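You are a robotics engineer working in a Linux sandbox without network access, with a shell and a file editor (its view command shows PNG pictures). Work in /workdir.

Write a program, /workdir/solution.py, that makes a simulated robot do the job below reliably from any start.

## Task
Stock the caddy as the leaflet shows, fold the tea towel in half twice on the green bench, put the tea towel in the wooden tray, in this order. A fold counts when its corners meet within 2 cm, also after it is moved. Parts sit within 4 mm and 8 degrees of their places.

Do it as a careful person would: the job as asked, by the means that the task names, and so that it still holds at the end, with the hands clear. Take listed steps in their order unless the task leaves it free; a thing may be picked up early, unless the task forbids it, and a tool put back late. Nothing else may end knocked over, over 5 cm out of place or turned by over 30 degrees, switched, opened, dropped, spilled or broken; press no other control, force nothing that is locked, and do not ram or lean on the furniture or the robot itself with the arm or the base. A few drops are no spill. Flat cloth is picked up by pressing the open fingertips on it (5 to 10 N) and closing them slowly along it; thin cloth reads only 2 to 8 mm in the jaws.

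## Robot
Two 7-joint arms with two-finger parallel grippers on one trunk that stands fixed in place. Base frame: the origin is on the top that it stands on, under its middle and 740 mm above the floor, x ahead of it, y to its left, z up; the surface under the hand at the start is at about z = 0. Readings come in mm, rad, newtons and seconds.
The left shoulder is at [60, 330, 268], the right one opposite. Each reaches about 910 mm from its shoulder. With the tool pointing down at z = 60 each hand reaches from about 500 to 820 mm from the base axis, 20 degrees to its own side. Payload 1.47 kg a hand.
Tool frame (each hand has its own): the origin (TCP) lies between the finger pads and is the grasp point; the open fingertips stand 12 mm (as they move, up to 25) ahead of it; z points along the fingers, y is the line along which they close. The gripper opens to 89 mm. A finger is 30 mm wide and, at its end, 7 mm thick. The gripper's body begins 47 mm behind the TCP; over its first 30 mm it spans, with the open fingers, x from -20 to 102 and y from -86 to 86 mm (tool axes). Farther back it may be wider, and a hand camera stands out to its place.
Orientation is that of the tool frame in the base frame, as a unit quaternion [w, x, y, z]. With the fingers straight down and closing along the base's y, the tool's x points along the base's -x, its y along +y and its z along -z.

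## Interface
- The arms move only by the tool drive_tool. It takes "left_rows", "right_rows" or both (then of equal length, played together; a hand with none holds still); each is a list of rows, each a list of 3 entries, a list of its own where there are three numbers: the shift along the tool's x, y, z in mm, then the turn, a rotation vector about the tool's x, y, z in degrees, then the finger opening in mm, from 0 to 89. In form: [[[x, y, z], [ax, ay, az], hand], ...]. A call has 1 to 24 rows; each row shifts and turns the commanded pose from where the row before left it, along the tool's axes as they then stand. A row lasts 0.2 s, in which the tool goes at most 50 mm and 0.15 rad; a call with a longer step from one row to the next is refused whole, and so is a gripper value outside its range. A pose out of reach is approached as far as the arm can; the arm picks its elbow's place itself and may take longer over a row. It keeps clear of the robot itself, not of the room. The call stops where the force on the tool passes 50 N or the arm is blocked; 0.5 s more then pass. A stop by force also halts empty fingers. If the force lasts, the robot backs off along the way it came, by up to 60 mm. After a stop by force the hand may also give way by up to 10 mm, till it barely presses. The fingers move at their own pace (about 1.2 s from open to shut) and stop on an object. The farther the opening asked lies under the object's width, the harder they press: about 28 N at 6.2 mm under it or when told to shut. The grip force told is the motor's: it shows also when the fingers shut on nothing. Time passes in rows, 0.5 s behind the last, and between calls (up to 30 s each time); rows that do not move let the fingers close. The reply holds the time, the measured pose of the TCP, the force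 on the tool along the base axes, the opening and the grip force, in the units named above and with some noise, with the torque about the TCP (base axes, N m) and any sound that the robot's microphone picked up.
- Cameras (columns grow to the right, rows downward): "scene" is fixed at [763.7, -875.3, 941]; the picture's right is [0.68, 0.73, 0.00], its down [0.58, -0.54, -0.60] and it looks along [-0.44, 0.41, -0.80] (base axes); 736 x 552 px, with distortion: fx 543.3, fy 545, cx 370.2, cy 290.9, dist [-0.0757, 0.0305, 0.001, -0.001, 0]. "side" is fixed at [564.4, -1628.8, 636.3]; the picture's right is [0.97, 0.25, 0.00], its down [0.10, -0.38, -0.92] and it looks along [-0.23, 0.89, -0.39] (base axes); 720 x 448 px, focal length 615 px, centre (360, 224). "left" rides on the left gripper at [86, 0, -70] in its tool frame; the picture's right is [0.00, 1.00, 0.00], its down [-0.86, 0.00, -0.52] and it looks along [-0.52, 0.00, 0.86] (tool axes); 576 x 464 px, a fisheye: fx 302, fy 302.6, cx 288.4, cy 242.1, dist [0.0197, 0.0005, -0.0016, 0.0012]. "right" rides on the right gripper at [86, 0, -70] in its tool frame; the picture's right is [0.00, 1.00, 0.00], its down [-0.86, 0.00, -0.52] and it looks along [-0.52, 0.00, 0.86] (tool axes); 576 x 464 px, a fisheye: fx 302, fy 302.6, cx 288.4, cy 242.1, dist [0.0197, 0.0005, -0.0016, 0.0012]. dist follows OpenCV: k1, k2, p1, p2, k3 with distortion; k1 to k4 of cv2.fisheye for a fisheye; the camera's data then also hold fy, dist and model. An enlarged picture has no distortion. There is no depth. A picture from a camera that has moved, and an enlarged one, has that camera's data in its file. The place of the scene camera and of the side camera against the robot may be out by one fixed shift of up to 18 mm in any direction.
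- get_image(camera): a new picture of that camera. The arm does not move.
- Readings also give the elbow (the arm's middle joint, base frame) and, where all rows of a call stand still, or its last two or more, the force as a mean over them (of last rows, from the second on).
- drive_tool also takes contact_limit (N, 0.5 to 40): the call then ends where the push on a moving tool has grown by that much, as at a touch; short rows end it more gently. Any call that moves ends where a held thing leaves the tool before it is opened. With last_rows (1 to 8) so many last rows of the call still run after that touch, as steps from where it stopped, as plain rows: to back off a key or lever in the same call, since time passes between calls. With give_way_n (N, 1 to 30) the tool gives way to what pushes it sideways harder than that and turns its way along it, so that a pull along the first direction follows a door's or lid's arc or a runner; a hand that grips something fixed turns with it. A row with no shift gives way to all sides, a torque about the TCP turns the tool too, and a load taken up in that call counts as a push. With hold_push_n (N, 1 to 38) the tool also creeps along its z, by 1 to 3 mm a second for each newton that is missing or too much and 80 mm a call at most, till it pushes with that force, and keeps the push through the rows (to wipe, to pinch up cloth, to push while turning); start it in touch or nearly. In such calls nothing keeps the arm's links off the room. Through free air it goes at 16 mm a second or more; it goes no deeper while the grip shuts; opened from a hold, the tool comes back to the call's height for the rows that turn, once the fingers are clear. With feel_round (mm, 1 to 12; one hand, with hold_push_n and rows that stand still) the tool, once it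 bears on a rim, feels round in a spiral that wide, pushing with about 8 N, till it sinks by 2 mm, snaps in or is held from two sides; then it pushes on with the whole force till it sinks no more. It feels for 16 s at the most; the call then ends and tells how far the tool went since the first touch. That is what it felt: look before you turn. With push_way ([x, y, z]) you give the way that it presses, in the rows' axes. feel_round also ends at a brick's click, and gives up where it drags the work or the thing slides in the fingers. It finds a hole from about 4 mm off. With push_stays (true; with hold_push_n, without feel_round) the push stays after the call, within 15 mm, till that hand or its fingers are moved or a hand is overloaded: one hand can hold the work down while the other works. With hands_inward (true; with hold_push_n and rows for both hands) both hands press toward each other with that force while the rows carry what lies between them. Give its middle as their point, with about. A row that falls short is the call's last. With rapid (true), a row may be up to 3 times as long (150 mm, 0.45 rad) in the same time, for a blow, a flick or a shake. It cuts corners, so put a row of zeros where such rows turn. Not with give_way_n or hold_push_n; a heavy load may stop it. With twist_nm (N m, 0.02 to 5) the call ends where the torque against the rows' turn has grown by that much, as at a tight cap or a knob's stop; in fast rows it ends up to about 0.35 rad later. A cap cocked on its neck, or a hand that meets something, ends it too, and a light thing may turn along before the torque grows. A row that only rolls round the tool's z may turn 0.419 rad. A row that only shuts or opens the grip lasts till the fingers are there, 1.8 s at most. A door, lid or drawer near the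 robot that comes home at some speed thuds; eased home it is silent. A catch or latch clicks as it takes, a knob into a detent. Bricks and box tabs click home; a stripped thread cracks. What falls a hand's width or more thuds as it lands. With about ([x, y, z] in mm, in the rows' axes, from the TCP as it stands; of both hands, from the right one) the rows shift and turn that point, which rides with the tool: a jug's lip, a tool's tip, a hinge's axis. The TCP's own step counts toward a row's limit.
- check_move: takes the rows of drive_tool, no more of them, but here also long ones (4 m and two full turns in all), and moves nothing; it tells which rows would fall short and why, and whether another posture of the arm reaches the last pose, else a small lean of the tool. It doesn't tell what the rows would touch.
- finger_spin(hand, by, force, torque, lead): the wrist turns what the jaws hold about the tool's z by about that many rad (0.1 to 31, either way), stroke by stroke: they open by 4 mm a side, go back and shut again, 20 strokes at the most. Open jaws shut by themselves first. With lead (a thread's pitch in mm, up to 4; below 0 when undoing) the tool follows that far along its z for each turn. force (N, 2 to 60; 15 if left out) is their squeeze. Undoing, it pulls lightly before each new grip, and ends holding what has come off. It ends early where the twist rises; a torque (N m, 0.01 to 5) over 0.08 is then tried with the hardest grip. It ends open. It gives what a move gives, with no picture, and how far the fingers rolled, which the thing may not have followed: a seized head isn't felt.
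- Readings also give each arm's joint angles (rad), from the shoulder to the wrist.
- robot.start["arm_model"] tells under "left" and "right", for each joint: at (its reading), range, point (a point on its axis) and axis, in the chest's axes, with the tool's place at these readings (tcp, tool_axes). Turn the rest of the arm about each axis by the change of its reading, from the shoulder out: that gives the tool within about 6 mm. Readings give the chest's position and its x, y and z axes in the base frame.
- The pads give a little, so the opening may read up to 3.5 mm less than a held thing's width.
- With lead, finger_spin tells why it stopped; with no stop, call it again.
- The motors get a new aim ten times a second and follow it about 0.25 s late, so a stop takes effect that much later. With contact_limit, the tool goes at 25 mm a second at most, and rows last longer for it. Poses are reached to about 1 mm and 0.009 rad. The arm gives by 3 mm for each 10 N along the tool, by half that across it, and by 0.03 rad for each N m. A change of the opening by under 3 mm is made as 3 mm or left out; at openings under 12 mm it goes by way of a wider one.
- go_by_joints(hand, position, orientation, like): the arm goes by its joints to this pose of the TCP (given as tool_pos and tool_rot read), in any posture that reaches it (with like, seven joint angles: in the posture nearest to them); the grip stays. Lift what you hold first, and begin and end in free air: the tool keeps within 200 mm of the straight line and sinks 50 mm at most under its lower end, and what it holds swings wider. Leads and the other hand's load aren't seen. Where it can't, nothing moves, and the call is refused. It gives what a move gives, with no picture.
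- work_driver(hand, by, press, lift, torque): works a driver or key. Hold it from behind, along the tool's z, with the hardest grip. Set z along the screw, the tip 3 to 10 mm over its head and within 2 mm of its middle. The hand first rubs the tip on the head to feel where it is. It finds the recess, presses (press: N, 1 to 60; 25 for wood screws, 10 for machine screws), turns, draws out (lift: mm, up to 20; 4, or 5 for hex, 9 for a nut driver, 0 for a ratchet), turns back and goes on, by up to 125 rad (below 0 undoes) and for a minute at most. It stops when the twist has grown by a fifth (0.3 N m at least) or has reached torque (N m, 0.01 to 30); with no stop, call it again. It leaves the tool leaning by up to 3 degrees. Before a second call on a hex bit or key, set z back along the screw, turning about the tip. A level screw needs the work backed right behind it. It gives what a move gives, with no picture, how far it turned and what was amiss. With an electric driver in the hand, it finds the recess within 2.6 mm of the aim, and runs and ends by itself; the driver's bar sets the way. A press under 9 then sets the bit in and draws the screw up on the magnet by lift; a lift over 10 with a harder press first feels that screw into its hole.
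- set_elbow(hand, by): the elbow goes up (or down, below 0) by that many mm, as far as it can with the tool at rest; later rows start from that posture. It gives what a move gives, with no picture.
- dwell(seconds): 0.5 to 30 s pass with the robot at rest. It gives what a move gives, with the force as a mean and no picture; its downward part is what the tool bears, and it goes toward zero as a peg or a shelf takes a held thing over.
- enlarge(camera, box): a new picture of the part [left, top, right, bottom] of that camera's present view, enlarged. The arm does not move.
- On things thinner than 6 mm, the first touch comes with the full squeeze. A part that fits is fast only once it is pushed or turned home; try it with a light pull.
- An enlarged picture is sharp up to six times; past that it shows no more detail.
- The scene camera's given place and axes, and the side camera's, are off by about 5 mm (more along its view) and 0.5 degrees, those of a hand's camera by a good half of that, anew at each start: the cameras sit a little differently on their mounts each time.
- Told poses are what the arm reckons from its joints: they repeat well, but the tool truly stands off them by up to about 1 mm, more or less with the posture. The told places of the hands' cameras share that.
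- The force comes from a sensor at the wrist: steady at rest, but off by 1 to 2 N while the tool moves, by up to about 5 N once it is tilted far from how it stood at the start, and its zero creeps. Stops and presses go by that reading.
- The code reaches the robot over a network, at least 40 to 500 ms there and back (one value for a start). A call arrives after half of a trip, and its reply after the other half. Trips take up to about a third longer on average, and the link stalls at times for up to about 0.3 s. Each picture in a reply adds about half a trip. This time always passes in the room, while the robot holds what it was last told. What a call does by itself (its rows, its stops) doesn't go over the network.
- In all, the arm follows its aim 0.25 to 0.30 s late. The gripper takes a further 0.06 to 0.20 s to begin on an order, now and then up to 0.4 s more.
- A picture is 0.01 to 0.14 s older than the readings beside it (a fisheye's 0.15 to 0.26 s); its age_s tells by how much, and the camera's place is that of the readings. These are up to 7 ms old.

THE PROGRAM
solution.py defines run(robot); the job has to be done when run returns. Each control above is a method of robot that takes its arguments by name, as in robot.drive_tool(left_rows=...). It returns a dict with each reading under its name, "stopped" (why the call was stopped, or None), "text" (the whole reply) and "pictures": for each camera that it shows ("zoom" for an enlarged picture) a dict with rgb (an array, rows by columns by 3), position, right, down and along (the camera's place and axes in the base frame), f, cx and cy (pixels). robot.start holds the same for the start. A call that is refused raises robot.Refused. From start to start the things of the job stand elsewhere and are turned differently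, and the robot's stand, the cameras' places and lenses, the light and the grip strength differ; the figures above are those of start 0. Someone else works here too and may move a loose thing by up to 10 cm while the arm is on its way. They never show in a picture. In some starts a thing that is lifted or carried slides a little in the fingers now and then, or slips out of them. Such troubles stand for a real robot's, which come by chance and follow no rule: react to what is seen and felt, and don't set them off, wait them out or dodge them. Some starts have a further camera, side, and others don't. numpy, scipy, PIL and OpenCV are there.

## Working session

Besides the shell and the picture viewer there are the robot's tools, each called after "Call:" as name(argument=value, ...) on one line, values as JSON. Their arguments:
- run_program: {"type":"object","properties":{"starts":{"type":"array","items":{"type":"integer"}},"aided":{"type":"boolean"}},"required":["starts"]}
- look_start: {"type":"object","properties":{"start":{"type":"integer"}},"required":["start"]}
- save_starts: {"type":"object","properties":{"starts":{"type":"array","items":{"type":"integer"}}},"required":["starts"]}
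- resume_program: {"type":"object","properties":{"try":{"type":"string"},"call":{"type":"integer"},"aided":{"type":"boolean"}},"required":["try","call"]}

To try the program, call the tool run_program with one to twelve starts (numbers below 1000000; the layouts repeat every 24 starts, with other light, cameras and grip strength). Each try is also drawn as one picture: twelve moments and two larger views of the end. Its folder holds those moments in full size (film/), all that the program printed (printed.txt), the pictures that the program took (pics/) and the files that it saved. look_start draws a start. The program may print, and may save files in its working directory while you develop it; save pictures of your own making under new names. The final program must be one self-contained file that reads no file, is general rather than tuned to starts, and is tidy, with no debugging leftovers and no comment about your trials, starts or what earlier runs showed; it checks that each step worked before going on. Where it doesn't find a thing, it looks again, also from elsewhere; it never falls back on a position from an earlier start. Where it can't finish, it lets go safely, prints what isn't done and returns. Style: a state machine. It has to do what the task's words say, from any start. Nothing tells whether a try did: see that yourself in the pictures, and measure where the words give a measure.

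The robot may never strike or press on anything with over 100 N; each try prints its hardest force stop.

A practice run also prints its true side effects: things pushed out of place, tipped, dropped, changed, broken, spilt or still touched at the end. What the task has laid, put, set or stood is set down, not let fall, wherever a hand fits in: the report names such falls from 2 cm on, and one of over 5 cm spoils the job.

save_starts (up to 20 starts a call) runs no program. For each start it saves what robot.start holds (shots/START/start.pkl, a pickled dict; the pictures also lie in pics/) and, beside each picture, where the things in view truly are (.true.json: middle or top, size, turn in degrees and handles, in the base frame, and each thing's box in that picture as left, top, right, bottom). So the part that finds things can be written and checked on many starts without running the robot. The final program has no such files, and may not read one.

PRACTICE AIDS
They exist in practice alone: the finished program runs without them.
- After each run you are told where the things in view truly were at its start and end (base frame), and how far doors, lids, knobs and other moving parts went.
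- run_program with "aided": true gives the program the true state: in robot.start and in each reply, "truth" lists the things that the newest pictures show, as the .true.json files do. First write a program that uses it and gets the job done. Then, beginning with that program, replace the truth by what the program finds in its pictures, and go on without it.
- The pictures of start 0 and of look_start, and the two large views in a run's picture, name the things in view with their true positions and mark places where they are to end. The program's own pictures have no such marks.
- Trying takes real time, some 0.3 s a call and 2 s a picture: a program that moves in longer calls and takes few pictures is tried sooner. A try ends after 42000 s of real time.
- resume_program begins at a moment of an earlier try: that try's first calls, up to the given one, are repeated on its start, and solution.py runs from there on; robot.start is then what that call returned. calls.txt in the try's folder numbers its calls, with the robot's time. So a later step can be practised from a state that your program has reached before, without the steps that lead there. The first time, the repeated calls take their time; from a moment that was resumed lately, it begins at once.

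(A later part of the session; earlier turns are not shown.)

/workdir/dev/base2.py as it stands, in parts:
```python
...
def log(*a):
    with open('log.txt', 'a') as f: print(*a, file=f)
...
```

```bash
cd /workdir; cat > dev/logs.sh <<'E'
#!/bin/bash
cd /workdir; for r in $(ls -dv runs/$1*); do echo -n "${r#runs/} "; grep -E '^##|stopped in' $r/log.txt | sed -E 's/^## //; s/ None//; s/ [0-9.]+deg//g; s/, /,/g; s/ mid .*//' | grep -vE "${X:-^$}" | cut -c1-${W:-170}; done
E
dev/logs.sh 012
```

```text
012_start2 variant ('on',70,'strip')
pinch1 16.0 l: err [-0.1,-2.3,0.9] F[-0.9,-0.1,7.7] gap 2.5(27.9) r: err [1.2,-0.4,0.7] F[-3.5,0.0,13.4] gap 2.5(25.5)
fold1 [[547,-243,-7],[543,-239,-7],[185,-240,1],[185,-243,3]] d01 6 d23 4 max 362 top 13.0 open 0.53
pinch2 45.5 l: err [0.3,-4.7,-3.8] F[-2.4,-0.7,8.8] gap 3.5(27.6) r: err [0.3,0.3,-3.3] F[0.2,-0.7,5.2] gap 3.5(28.1)
pinched [[545,-242,-21],[541,-238,-21],[251,-239,1],[251,-242,3]] d01 6 d23 4 max 295 top 32.0 open 0.43
top 49.8 l: err [0.8,0.1,0.6] F[0.4,-2.9,-0.1] gap 3.5(27.7) r: err [0.3,0.2,0.2] F[0.2,3.3,-0.7] gap 3.5(27.8)
top [[545,-242,-28],[539,-238,-28],[360,-236,66],[362,-240,68]] d01 7 d23 5 max 208 top 105.0 open 0.3
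laid2 [[543,-245,-30],[536,-240,-30],[445,-236,7],[447,-240,9]] d01 9 d23 5 max 105 top 39.0 open 0.26
fold2 [[543,-245,-29],[538,-240,-29],[450,-239,9],[450,-240,11]] d01 7 d23 2 max 101 top 27.0 open 0.25
012_start4 variant ('off',70,'strip')
pinch1 21.5 l: err [0.4,-2.4,0.7] F[-1.7,0.8,7.9] gap 2.5(27.1) r: err [1.2,-1.1,0.7] F[-1.5,0.1,6.3] gap 2.5(28.2)
fold1 [[547,-242,-8],[543,-238,-8],[185,-237,1],[186,-242,3]] d01 6 d23 5 max 362 top 15.0 open 0.54
pinch2 53.9 l: err [-0.6,-2.7,-3.8] F[-3.5,-0.6,5.8] gap 5.3(4.2) r: err [0.9,0.0,-4.2] F[-3.0,0.8,12.1] gap 11.5(24.9)
pinched [[545,-240,-19],[542,-236,-18],[238,-232,3],[245,-239,4]] d01 5 d23 10 max 308 top 31.0 open 0.44
top 59.0 l: err [0.2,0.6,-0.7] F[-0.3,0.1,0.5] gap 4.8(2.7) r: err [-0.2,0.7,0.4] F[0.4,0.9,-1.1] gap 2.5(28.5)
top [[546,-241,-23],[541,-236,-23],[350,-233,83],[374,-237,78]] d01 7 d23 25 max 223 top 109.0 open 0.32
laid2 [[543,-242,-26],[539,-238,-26],[475,-235,18],[478,-238,14]] d01 6 d23 6 max 81 top 43.0 open 0.26
fold2 [[545,-242,-25],[541,-238,-24],[477,-238,6],[480,-240,7]] d01 6 d23 4 max 75 top 35.0 open 0.26
012_start5 variant ('on',70,'open')
pinch1 17.0 l: err [0.2,-1.9,0.9] F[-1.2,-0.1,8.2] gap 2.3(21.1) r: err [1.7,-0.3,1.0] F[-2.7,0.6,10.8] gap 2.3(28.1)
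fold1 [[547,-241,-6],[543,-238,-6],[185,-236,1],[185,-243,2]] d01 5 d23 7 max 362 top 16.0 open 0.53
pinch2 47.5 l: err [0.1,-5.1,-4.2] F[-2.3,0.2,7.5] gap 3.6(27.7) r: err [0.4,0.9,-2.7] F[-2.0,0.6,8.0] gap 6.0(20.2)
pinched [[546,-241,-7],[542,-237,-7],[250,-235,1],[249,-241,3]] d01 6 d23 6 max 297 top 34.0 open 0.43
top 51.9 l: err [0.5,-0.6,-0.7] F[0.6,-2.7,0.8] gap 3.6(27.7) r: err [0.4,0.3,-0.2] F[-0.3,3.1,-0.2] gap 5.2(17.3)
top [[546,-241,-7],[542,-237,-7],[369,-232,60],[360,-238,66]] d01 6 d23 12 max 200 top 107.0 open 0.3
laid2 [[546,-237,-20],[543,-233,-19],[444,-232,6],[444,-237,7]] d01 5 d23 5 max 106 top 42.0 open 0.26
fold2 [[546,-237,-20],[542,-233,-19],[446,-233,9],[445,-236,12]] d01 6 d23 4 max 106 top 21.0 open 0.26
012_start8 variant ('off',70,'open')
pinch1 23.2 l: err [0.2,-2.3,0.7] F[-1.3,1.0,9.1] gap 2.4(27.8) r: err [1.7,-0.4,0.8] F[-1.3,-0.3,5.8] gap 2.4(27.3)
hang 38.2 stopped in row 7 (right hand): the arm was blocked (upper arm on something outside); the commanded pose is now the measured one l: err [0.1,1.0,-0.2] F[-1.1,-0.
012_start13 variant ('on',70,'back')
pinch1 25.9 l: err [-0.9,-2.6,0.8] F[-2.1,0.4,9.4] gap 2.7(9.9) r: err [0.2,-0.9,0.7] F[-1.3,-0.1,5.3] gap 2.4(22.0)
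fold1 [[547,-242,-9],[544,-238,-10],[186,-240,1],[186,-243,3]] d01 5 d23 4 max 361 top 13.0 open 0.53
pinch2 57.3 l: err [0.6,-5.7,-3.9] F[-2.3,-0.8,8.3] gap 5.3(3.1) r: err [1.0,0.2,-3.5] F[-2.6,-0.6,8.6] gap 8.3(8.7)
pinched [[545,-237,-6],[542,-234,-7],[251,-238,1],[250,-240,3]] d01 4 d23 3 max 295 top 32.0 open 0.43
top 62.4 l: err [0.3,0.6,-0.1] F[-0.2,-2.8,0.4] gap 3.6(28.2) r: err [0.4,0.3,-0.7] F[-0.7,2.9,0.0] gap 6.0(2.7)
top [[545,-239,-5],[542,-235,-5],[364,-233,64],[361,-236,69]] d01 5 d23 7 max 198 top 105.0 open 0.3
laid2 [[544,-239,-5],[541,-235,-6],[447,-233,7],[447,-236,8]] d01 5 d23 3 max 98 top 41.0 open 0.25
fold2 [[544,-239,-5],[541,-235,-6],[447,-235,8],[443,-239,9]] d01 5 d23 6 max 102 top 27.0 open 0.25
012_start14 variant ('off',55,'back')
pinch1 18.0 l: err [0.3,-2.7,1.7] F[-0.8,0.5,8.0] gap 2.4(25.6) r: err [1.6,-0.3,1.0] F[-1.9,-0.1,9.1] gap 2.4(26.0)
fold1 [[547,-242,-6],[543,-238,-7],[184,-240,1],[185,-243,2]] d01 6 d23 3 max 363 top 13.0 open 0.53
pinch2 47.9 l: err [0.5,-3.3,-3.0] F[-2.6,0.3,6.4] gap 3.1(25.6) r: err [1.0,-0.5,-4.1] F[-1.1,0.6,5.8] gap 11.9(16.5)
pinched [[546,-242,-8],[543,-237,-8],[229,-239,2],[231,-241,5]] d01 6 d23 4 max 317 top 24.0 open 0.47
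top 52.5 l: err [-1.4,0.8,0.3] F[0.2,-0.8,0.1] gap 3.1(25.9) r: err [-0.2,0.8,-0.3] F[-0.3,1.1,-0.6] gap 11.5(15.9)
top [[546,-242,-8],[543,-237,-8],[365,-239,75],[372,-239,80]] d01 6 d23 9 max 199 top 99.0 open 0.34
laid2 [[545,-244,-15],[542,-239,-15],[483,-240,14],[489,-239,17]] d01 6 d23 7 max 69 top 35.0 open 0.26
fold2 [[547,-244,-12],[544,-240,-12],[512,-242,20],[544,-239,10]] d01 5 d23 34 max 47 top 23.0 open 0.27
under [[542,-243,-11],[541,-239,-12],[512,-241,20],[545,-238,4]] d01 4 d23 37 max 43 top 23.0 open 0.27
grip 69.9 l: err [0.4,0.3,0.3] F[0.0,-0.2,0.3] gap 10.1(24.5) r: err [0.4,0.4,2.2] F[-1.9,0.1,3.5] gap 4.5(16.3)
gripped [[543,-242,26],[542,-235,23],[525,-242,9],[540,-238,24]] d01 8 d23 22 max 25 top 39.0 open 0.25
hang 78.5 l: err [-0.1,-0.2,0.2] F[0.1,-0.1,0.1] gap 10.1(24.3) r: err [0.3,0.4,0.1] F[0.1,0.3,-0.7] gap 3.5(25.5)
hang [[250,-59,206],[250,-52,203],[234,-59,183],[248,-55,203]] d01 8 d23 25 max 28 top 211.0 open 0.08
tray [[421,-58,8],[418,-53,6],[383,-59,19],[410,-55,11]] d01 6 d23 28 max 40 top 35.0 open 0.26
```

```bash
cd /workdir && ls dev runs
```

```text
dev:
base.py
base2.py
exp3.py
exp4.py
exp5.py
kin.py
last.sh
logs.sh
mock.py
mont.py
util.py

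runs:
003_start0
004_start0
005_start2
006_start2
006_start3
006_start4
006_start5
007_start14
008_start14
008_start15
008_start16
008_start2
008_start4
008_start8
009_start0
009_start1
009_start12
009_start13
009_start14
009_start16
009_start18
009_start2
009_start4
009_start6
009_start7
009_start8
010_start2
011_start2
012_start13
012_start14
012_start2
012_start4
012_start5
012_start8
```

```bash
cd /workdir && cat dev/base2.py && cat dev/exp5.py
```

```text
import numpy as np, cv2
from scipy.spatial.transform import Rotation as Rot
BOTH = ('left', 'right')
def V(*a): return np.array(a, float)
def quat_to_mat(q): return Rot.from_quat([q[1], q[2], q[3], q[0]]).as_matrix()
def down(yaw=0.0): return Rot.from_euler('z', yaw, degrees=True).as_matrix() @ np.diag([-1., 1., -1.])
def lean(az, t): return Rot.from_rotvec(np.radians(t)*np.array([-np.sin(np.radians(az)), np.cos(np.radians(az)), 0])).as_matrix()
def dirv(a): return V(np.cos(np.radians(a)), np.sin(np.radians(a)), 0)
def ext(g): return np.sqrt(55**2-(g/2-8.2)**2)-30
def tip(p, R, g): return (V(*p)-R[:, 2]*ext(g), R, g)
def log(*a):
    with open('log.txt', 'a') as f: print(*a, file=f)
def project(pic, P):
    P = np.atleast_2d(np.array(P, float)) - np.array(pic['position'])
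    c = P @ np.array([pic['right'], pic['down'], pic['along']]).T
    fy = pic.get('fy', pic['f']); m = pic.get('model')
    if m == 'fisheye':
        r = np.hypot(c[:, 0], c[:, 1]); t = np.arctan2(r, c[:, 2]); k = pic['dist']
        s = t*(1+k[0]*t**2+k[1]*t**4+k[2]*t**6+k[3]*t**8)/np.maximum(r, 1e-9)
        x, y = c[:, 0]*s, c[:, 1]*s
    else:
        x, y = c[:, 0]/c[:, 2], c[:, 1]/c[:, 2]
        if m == 'radial':
            k1, k2, p1, p2, k3 = pic['dist']; r2 = x*x+y*y; g = 1+k1*r2+k2*r2**2+k3*r2**3
            x, y = x*g+2*p1*x*y+p2*(r2+2*x*x), y*g+p1*(r2+2*y*y)+2*p2*x*y
    return np.c_[pic['f']*x+pic['cx'], fy*y+pic['cy']]
class B:
    def __init__(s, robot):
        s.r = robot; s.last = robot.start
        s.gap = {h: min(89., robot.start[h+'_finger_gap']) for h in BOTH}
        s.pics = {}
    def pose(s, h): return V(*s.last[h+'_tool_pos']), quat_to_mat(s.last[h+'_tool_rot'])
    def go(s, ways, step=40., ang=0.13, gstep=99, tag='', start=None, **kw):
        """ways: list of {hand: (p,R,gap)}"""
        hs = list(ways[0]); cur = {h: start[h] if start else (*s.pose(h), s.gap[h]) for h in hs}; rows = {h: [] for h in hs}
        for w in ways:
            n = int(max([1]+[np.ceil(max(np.linalg.norm(w[h][0]-cur[h][0])/step, Rot.from_matrix(cur[h][1].T@w[h][1]).magnitude()/ang, abs(w[h][2]-cur[h][2])/gstep)) for h in hs]))
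            for h in hs:
                p0, R0, g0 = cur[h]; p1, R1, g1 = w[h]; rv = Rot.from_matrix(R0.T@R1).as_rotvec()
                for i in range(n):
                    Ri = R0 @ Rot.from_rotvec(rv*i/n).as_matrix()
                    rows[h].append([(Ri.T@(p1-p0)/n).tolist(), np.degrees(rv/n).tolist(), float(g0+(g1-g0)*(i+1)/n if gstep < 99 else g1)])
                cur[h] = w[h]; s.gap[h] = g1
        N = len(rows[hs[0]]); k = int(np.ceil(N/np.ceil(N/24)))
        for i in range(0, N, k):
            s.last = s.r.drive_tool(**{h+'_rows': rows[h][i:i+k] for h in hs}, **kw)
            if s.last['stopped']: break
        r = s.last
        log(tag, r['clock'], r['stopped'], *[f"{h[0]}: err {(s.pose(h)[0]-cur[h][0]).round(1).tolist()} {np.degrees(Rot.from_matrix(s.pose(h)[1].T@cur[h][1]).magnitude()):.1f}deg F{r[h+'_wrist_force']} gap {r[h+'_finger_gap']}({r[h+'_finger_force']})" for h in hs])
        log('      ', *[f"{h[0]} {r[h+'_tool_pos']} q{r[h+'_joint angles']}" for h in hs])
        if r['stopped'] and 'blocked' in r['stopped']: raise RuntimeError(r['stopped'])
        return r
    def elbow(s, h, by=150):
        s.last = s.r.set_elbow(hand=h, by=by); log('elbow', s.last['clock'], s.last['stopped'], s.last[h+'_joint angles'], s.last[h+'_tool_pos'])
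    def shift(s, d, hs=BOTH, gap=None, **kw):
        return s.go([{h: (s.pose(h)[0]+V(*d), s.pose(h)[1], s.gap[h] if gap is None else gap) for h in hs}], **kw)
    def zoom(s, cam, P, half):
        if cam not in s.pics: s.pics[cam] = s.r.start.get('pictures', {}).get(cam) or s.r.get_image(camera=cam)['pictures'][cam]
        pic = s.pics[cam]; u, v = project(pic, P)[0]; h, w = pic['rgb'].shape[:2]; hv = half*h/w
        u = np.clip(u, half, w-half); v = np.clip(v, hv, h-hv)
        return s.r.enlarge(camera=cam, box=[int(u-half), int(v-hv), int(u+half), int(v+hv)])
    def corners(s, tag, r=None):
        r = r or s.r.get_image(camera='scene')
        for t in r['truth']['things'] if isinstance(r['truth'], dict) else r['truth']:
            if t['name'] == 'tea towel':
                c = np.array(t['own_corners']); d = np.linalg.norm(c[:, None]-c[None], axis=2)
                log('##', tag, c.astype(int).tolist(), 'd01 %.0f d23 %.0f max %.0f' % (d[0, 1], d[2, 3], d.max()), 'top', t['top_z'], 'open', t['lies_open'], 'mid', t['centre'])
                return c
IDS = {(384.7, -72.2, 345.2): 0, (459.4, -56.3, 230.6): 1, (454.8, -86.5, 271.0): 2, (455.0, -85.5, 288.8): 3, (462.4, -22.4, 311.7): 4, (462.9, -5.9, 307.7): 5, (387.0, -60.1, 293.4): 6, (390.0, -34.9, 312.4): 7, (462.8, -18.5, 276.0): 8, (461.7, -29.6, 340.3): 9, (388.5, -48.7, 296.2): 10, (463.3, -8.0, 352.5): 11, (454.8, -85.1, 288.8): 12, (461.8, -26.7, 299.6): 13, (454.3, -89.9, 270.9): 14, (389.9, -36.6, 279.3): 15, (458.0, -69.3, 231.5): 16, (389.5, -41.6, 303.5): 17, (491.8, -80.0, 231.0): 18, (462.8, -6.6, 269.2): 19, (518.0, -4.3, 277.6): 20, (462.8, -7.0, 345.6): 21, (388.4, -52.2, 322.3): 22, (389.7, -41.6, 280.7): 23, (456.2, -79.1, 282.1): 24, (389.3, -44.1, 312.6): 25, (506.5, -12.8, 284.2): 26,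 (389.1, -43.9, 308.2): 27}
def start_id(robot):
    p = np.array(robot.start["left_tool_pos"])
    return IDS[min(IDS, key=lambda k: np.abs(p-k).sum())]
DRY = False
UP = 14 if DRY else 0
def wide(c, a, z, g, t=0, half=162):
    n = dirv(a+90); F = lean(a+180, t); c = V(c[0], c[1], z+UP)
    return {'left': tip(c+half*n, F@down(a+270), g), 'right': tip(c-half*n, F@down(a+270), g)}
def pair(x, y, z, g, t=0, side=(6, 0), sep=111):
    F = lean(0, t)
    return {'left': tip((x, y+sep, z+UP), lean(90, side[0])@F@down(270), g), 'right': tip((x, y, z+UP), lean(90, side[1])@F@down(90), g)}
def push(n): return {} if DRY else dict(hold_push_n=n)
def fold1(b):
    g = 50; C0 = (306.5, -303); a0 = -1.0
    b.go([{'right': (V(300,-650,300), down(60), g), 'left': (V(460,-80,250), down(60), g)}, {'right': (V(330,-550,220), down(180), g), 'left': (V(400,-120,200), down(180), g)}, wide(C0,a0,110,g), wide(C0,a0,10,g)], tag='over')
    b.go([wide(C0,a0,1,g)], step=5, tag='touch')
    b.go([wide(C0,a0,1,g)]*3+[wide(C0,a0,1,q) for q in np.linspace(g,0,9)[1:]]+[wide(C0,a0,1,0)]*2, start=wide(C0,a0,1,g), **push(8), tag='## pinch1')
    b.shift((0,0,14), step=7)
    b.go([wide(C0,a0,60,0), wide((335,-300),-2,110,0), wide((400,-285),-14,135,0), wide((445,-240),-30,135,0,3), wide((465,-205),-46,135,0,8), wide((472,-155),-60,135,0,14)], step=22, ang=.08, tag='hang0')
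    b.elbow('right')
    b.go([wide((410,-135),-80,135,0,20)], step=22, ang=.08, tag='hang1')
    b.elbow('right')
    b.go([wide((364,-248),-90,135,0,22)], step=22, ang=.08, tag='hang')
    y0 = -240; x = 364
    b.go([wide((x,y0),-90,122,0,22), wide((x,y0+62),-90,70,0,22), wide((x,y0+120),-90,12,0,22)], step=12, tag='laid')
    b.go([wide((x,y0+120),-90,12,28,22)], gstep=9)
    b.go([wide((x,y0+140),-90,70,28,22), wide((x+60,y0+130),-90,100,28,10)])
def fold2(b, c, mode, g, rel):
    xe = max(c[2,0], c[3,0]) if mode == 'on' else min(c[2,0], c[3,0]); xf = (c[0,0]+c[1,0])/2
    y = max(c[2,1], c[3,1])+18; yf = (c[0,1]+c[1,1])/2+y-(c[2,1]+c[3,1])/2
    x1 = xe+11 if mode == 'on' else xe-4; x2 = x1+g; t0 = 0 if mode == 'on' else -3
    S = (18, 13)
    b.go([{'left': (V(440,0,130), down(265), g), 'right': (V(290,-200,100), down(90), g)}, pair(x1+g/2+20,y+10,60,g,t0,S), pair(x1+g/2,y,22,g,t0,S)], tag='over2')
    b.go([pair(x1+g/2,y,9,g,t0,S)], step=5)
    b.go([pair(x1+g/2,y,9,g,t0,S)]*3+[pair(x2-q/2,y,9,q,t0,S) for q in np.linspace(g,0,15)[1:]]+[pair(x2,y,9,0,t0,S)]*2, start=pair(x1+g/2,y,9,g,t0,S), **push(8), tag='## pinch2')
    b.corners('pinched', b.zoom('side', (x2,y,15), 45))
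    b.shift((3,0,14), step=7)
    held = x2-(c[2,0]+c[3,0])/2; xl = xf-held; D = xl-x2
    def at(f, z, g, t): return pair(x2+f*D, y+(yf-y)*min(f,1), z, g, t, (6,0) if f > .2 else (10,4))
    b.go([at(.08,48,0,5), at(.28,76,0,12), at(.55,82,0,20)], step=14, tag='## top')
    b.corners('top', b.zoom('side', (x2+.5*D,y,50), 60))
    b.go([at(.83,52,0,26), at(1,18,0,27)], step=12, tag='laid2')
    b.corners('laid2', b.zoom('side', (xl,y,25), 55))
    if rel == 'strip':
        b.go([at(1,18,16,27)], gstep=8); b.go([at(1+50/D,22,16,14), at(1+85/D,50,16,0)], step=8)
    elif rel == 'open':
        b.go([at(1+25/D,20,50,24)], gstep=8); b.go([at(1+55/D,50,50,10), at(1+65/D,90,50,0)], step=10)
    else:
        b.go([at(1,18,30,27)], gstep=8); b.go([at(1+35/D,80,30,15)], step=10)
    b.go([pair(480,yf,130,80,0)])
def edge(y, lo, g, t, zl=0):
    """lo: (x, z) of the outer fingertip"""
    out = {}
    for h, yy, yaw, side in (('left', y+111, 270, 6), ('right', y, 90, 0)):
        T = t[h]; R = lean(90, side)@lean(0, T)@down(yaw); u = V(np.cos(np.radians(T)), 0, -np.sin(np.radians(T))); x, z = lo[h]
        out[h] = tip(V(x, yy, z+2*UP)-u*g[h]/2, R, g[h])
    return out
def transfer(b, c):
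    y = c[:,1].max()+17; xf = c[:,0].mean(); T = {'left': 15, 'right': 42}; G = {'left': 86, 'right': 70}; Z = {'left': 0, 'right': 0}
    def P(l, r, g=G): return edge(y, {'left': l, 'right': r}, g, T)
    xo = c[:,0].max()
    b.go([P((xo+14,60),(xo+14,40)), P((xo+4,-12),(xo+6,-32))], step=25, tag='edge')
    b.go([P((xo-8,-12),(xo-22,-32))], step=6)
    b.corners('under', b.zoom('side', (xo-15,y,5), 40))
    b.go([P((xo-12,4),(xo-20,-10)), P((xo-22,12),(xo-20,6))], step=6)
    b.go([P((xo-22,12),(xo-20,6), {h: G[h]*f for h in BOTH}) for f in np.linspace(1,0,10)[1:]]+[P((xo-22,12),(xo-20,6),Z)]*3, tag='## grip')
    b.corners('gripped', b.zoom('side', (xo-15,y,10), 40))
    b.go([pair(490,y,80,0,10), pair(440,y,160,0), pair(400,y,195,0)], step=18, tag='lifted')
    yt = 10-68+17+(c[:,1].max()-c[:,1].mean())
    b.go([pair(330,yt-20,195,0,15)], step=20)
    b.elbow('left')
    b.go([pair(240,yt,185,0,25)], step=20, tag='## hang')
    b.corners('hang')
    b.go([pair(232,yt,160,0,25), pair(310,yt,95,0,22), pair(383,yt,24,0,20)], step=12, tag='in')
    b.go([pair(388,yt,24,22,18)], gstep=8)
    b.go([pair(408,yt,70,22,18), pair(440,yt,180,22,0)], step=15)
    b.corners('tray', b.zoom('scene', (320,10,20), 60))
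def run(robot):
    b = B(robot)
    T = {2: ('on',70,'strip'), 4: ('off',70,'strip'), 5: ('on',70,'open'), 8: ('off',70,'open'), 13: ('on',70,'back'), 14: ('off',55,'back'), 16: ('off',55,'strip'), 19: ('on',55,'open')}
    v = T[start_id(robot)]; log('## variant', v)
    fold1(b)
    c = b.corners('fold1', b.zoom('side', (354,-180,0), 110))
    if DRY: c = V([545,-240,0],[545,-240,0],[182,-240,0],[182,-240,0])
    fold2(b, c, *v)
    c = b.corners('fold2', b.zoom('side', (460,-200,0), 55))
    if DRY: c = V(*[[545,-240,0]]*4)
    if np.ptp(c[:,:2], axis=0).max() < 45: transfer(b, c)
```

```bash
cd /workdir && ls runs/012_start14 runs/012_start14/pics runs/012_start2/pics && cat dev/mont.py && cat dev/logs.sh && cat runs/012_start14/log.txt | grep '##'
```

```text
runs/012_start14:
calls.txt
film
film.png
log.txt
pics
printed.txt
solution.py

runs/012_start14/pics:
000_left.json
000_left.png
000_right.json
000_right.png
000_scene.json
000_scene.png
000_side.json
000_side.png
019_zoom.json
019_zoom.png
025_zoom.json
025_zoom.png
028_zoom.json
028_zoom.png
031_zoom.json
031_zoom.png
035_zoom.json
035_zoom.png
039_zoom.json
039_zoom.png
043_zoom.json
043_zoom.png
049_scene.json
049_scene.png
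054_zoom.json
054_zoom.png

runs/012_start2/pics:
000_left.json
000_left.png
000_right.json
000_right.png
000_scene.json
000_scene.png
000_side.json
000_side.png
019_zoom.json
019_zoom.png
025_zoom.json
025_zoom.png
028_zoom.json
028_zoom.png
031_zoom.json
031_zoom.png
036_zoom.json
036_zoom.png
#!/usr/bin/env python3
"""mont.py out.png cols files...  (suffix :r rotates 180; env S scales)"""
import sys, os
from PIL import Image, ImageDraw
out, cols, *fs = sys.argv[1:]; cols=int(cols); S=float(os.environ.get('S',1))
ims=[]
for f in fs:
    r=f.endswith(':r'); f=f[:-2] if r else f
    im=Image.open(f).convert('RGB')
    if r: im=im.rotate(180)
    if S!=1: im=im.resize((int(im.width*S),int(im.height*S)),Image.LANCZOS)
    ImageDraw.Draw(im).text((3,3),'/'.join(f.split('/')[-3::2]),fill=(255,0,255)); ims.append(im)
w=max(i.width for i in ims); h=max(i.height for i in ims)
M=Image.new('RGB',(w*cols,h*((len(ims)+cols-1)//cols)))
for k,i in enumerate(ims): M.paste(i,(w*(k%cols),h*(k//cols)))
M.save(out)
#!/bin/bash
cd /workdir; for r in $(ls -dv runs/$1*); do echo -n "${r#runs/} "; grep -E '^##|stopped in' $r/log.txt | sed -E 's/^## //; s/ None//; s/ [0-9.]+deg//g; s/, /,/g; s/ mid .*//' | grep -vE "${X:-^$}" | cut -c1-${W:-170}; done
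## variant ('off', 55, 'back')
## pinch1 18.0 None l: err [0.3, -2.7, 1.7] 0.7deg F[-0.8, 0.5, 8.0] gap 2.4(25.6) r: err [1.6, -0.3, 1.0] 0.5deg F[-1.9, -0.1, 9.1] gap 2.4(26.0)
## fold1 [[547, -242, -6], [543, -238, -7], [184, -240, 1], [185, -243, 2]] d01 6 d23 3 max 363 top 13.0 open 0.53 mid [361.0, -174.0, 2.0]
## pinch2 47.9 None l: err [0.5, -3.3, -3.0] 0.1deg F[-2.6, 0.3, 6.4] gap 3.1(25.6) r: err [1.0, -0.5, -4.1] 0.6deg F[-1.1, 0.6, 5.8] gap 11.9(16.5)
## pinched [[546, -242, -8], [543, -237, -8], [229, -239, 2], [231, -241, 5]] d01 6 d23 4 max 317 top 24.0 open 0.47 mid [367.0, -174.0, 3.0]
## top 52.5 None l: err [-1.4, 0.8, 0.3] 0.5deg F[0.2, -0.8, 0.1] gap 3.1(25.9) r: err [-0.2, 0.8, -0.3] 0.2deg F[-0.3, 1.1, -0.6] gap 11.5(15.9)
## top [[546, -242, -8], [543, -237, -8], [365, -239, 75], [372, -239, 80]] d01 6 d23 9 max 199 top 99.0 open 0.34 mid [405.0, -174.0, 22.0]
## laid2 [[545, -244, -15], [542, -239, -15], [483, -240, 14], [489, -239, 17]] d01 6 d23 7 max 69 top 35.0 open 0.26 mid [453.0, -173.0, 6.0]
## fold2 [[547, -244, -12], [544, -240, -12], [512, -242, 20], [544, -239, 10]] d01 5 d23 34 max 47 top 23.0 open 0.27 mid [457.0, -173.0, 4.0]
## under [[542, -243, -11], [541, -239, -12], [512, -241, 20], [545, -238, 4]] d01 4 d23 37 max 43 top 23.0 open 0.27 mid [456.0, -173.0, 4.0]
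## grip 69.9 None l: err [0.4, 0.3, 0.3] 0.3deg F[0.0, -0.2, 0.3] gap 10.1(24.5) r: err [0.4, 0.4, 2.2] 0.4deg F[-1.9, 0.1, 3.5] gap 4.5(16.3)
## gripped [[543, -242, 26], [542, -235, 23], [525, -242, 9], [540, -238, 24]] d01 8 d23 22 max 25 top 39.0 open 0.25 mid [461.0, -172.0, 7.0]
## hang 78.5 None l: err [-0.1, -0.2, 0.2] 0.2deg F[0.1, -0.1, 0.1] gap 10.1(24.3) r: err [0.3, 0.4, 0.1] 0.4deg F[0.1, 0.3, -0.7] gap 3.5(25.5)
## hang [[250, -59, 206], [250, -52, 203], [234, -59, 183], [248, -55, 203]] d01 8 d23 25 max 28 top 211.0 open 0.08 mid [231.0, 13.0, 120.0]
## tray [[421, -58, 8], [418, -53, 6], [383, -59, 19], [410, -55, 11]] d01 6 d23 28 max 40 top 35.0 open 0.26 mid [324.0, 10.0, 10.0]
```

```bash
cd /workdir && S=0.6 python3 dev/mont.py /tmp/m.png 4 runs/012_start14/pics/0{19,25,28,31,35,39,43,54}_zoom.png runs/012_start2/pics/0{25,28,31,36}_zoom.png
```

```text
(no output)
```

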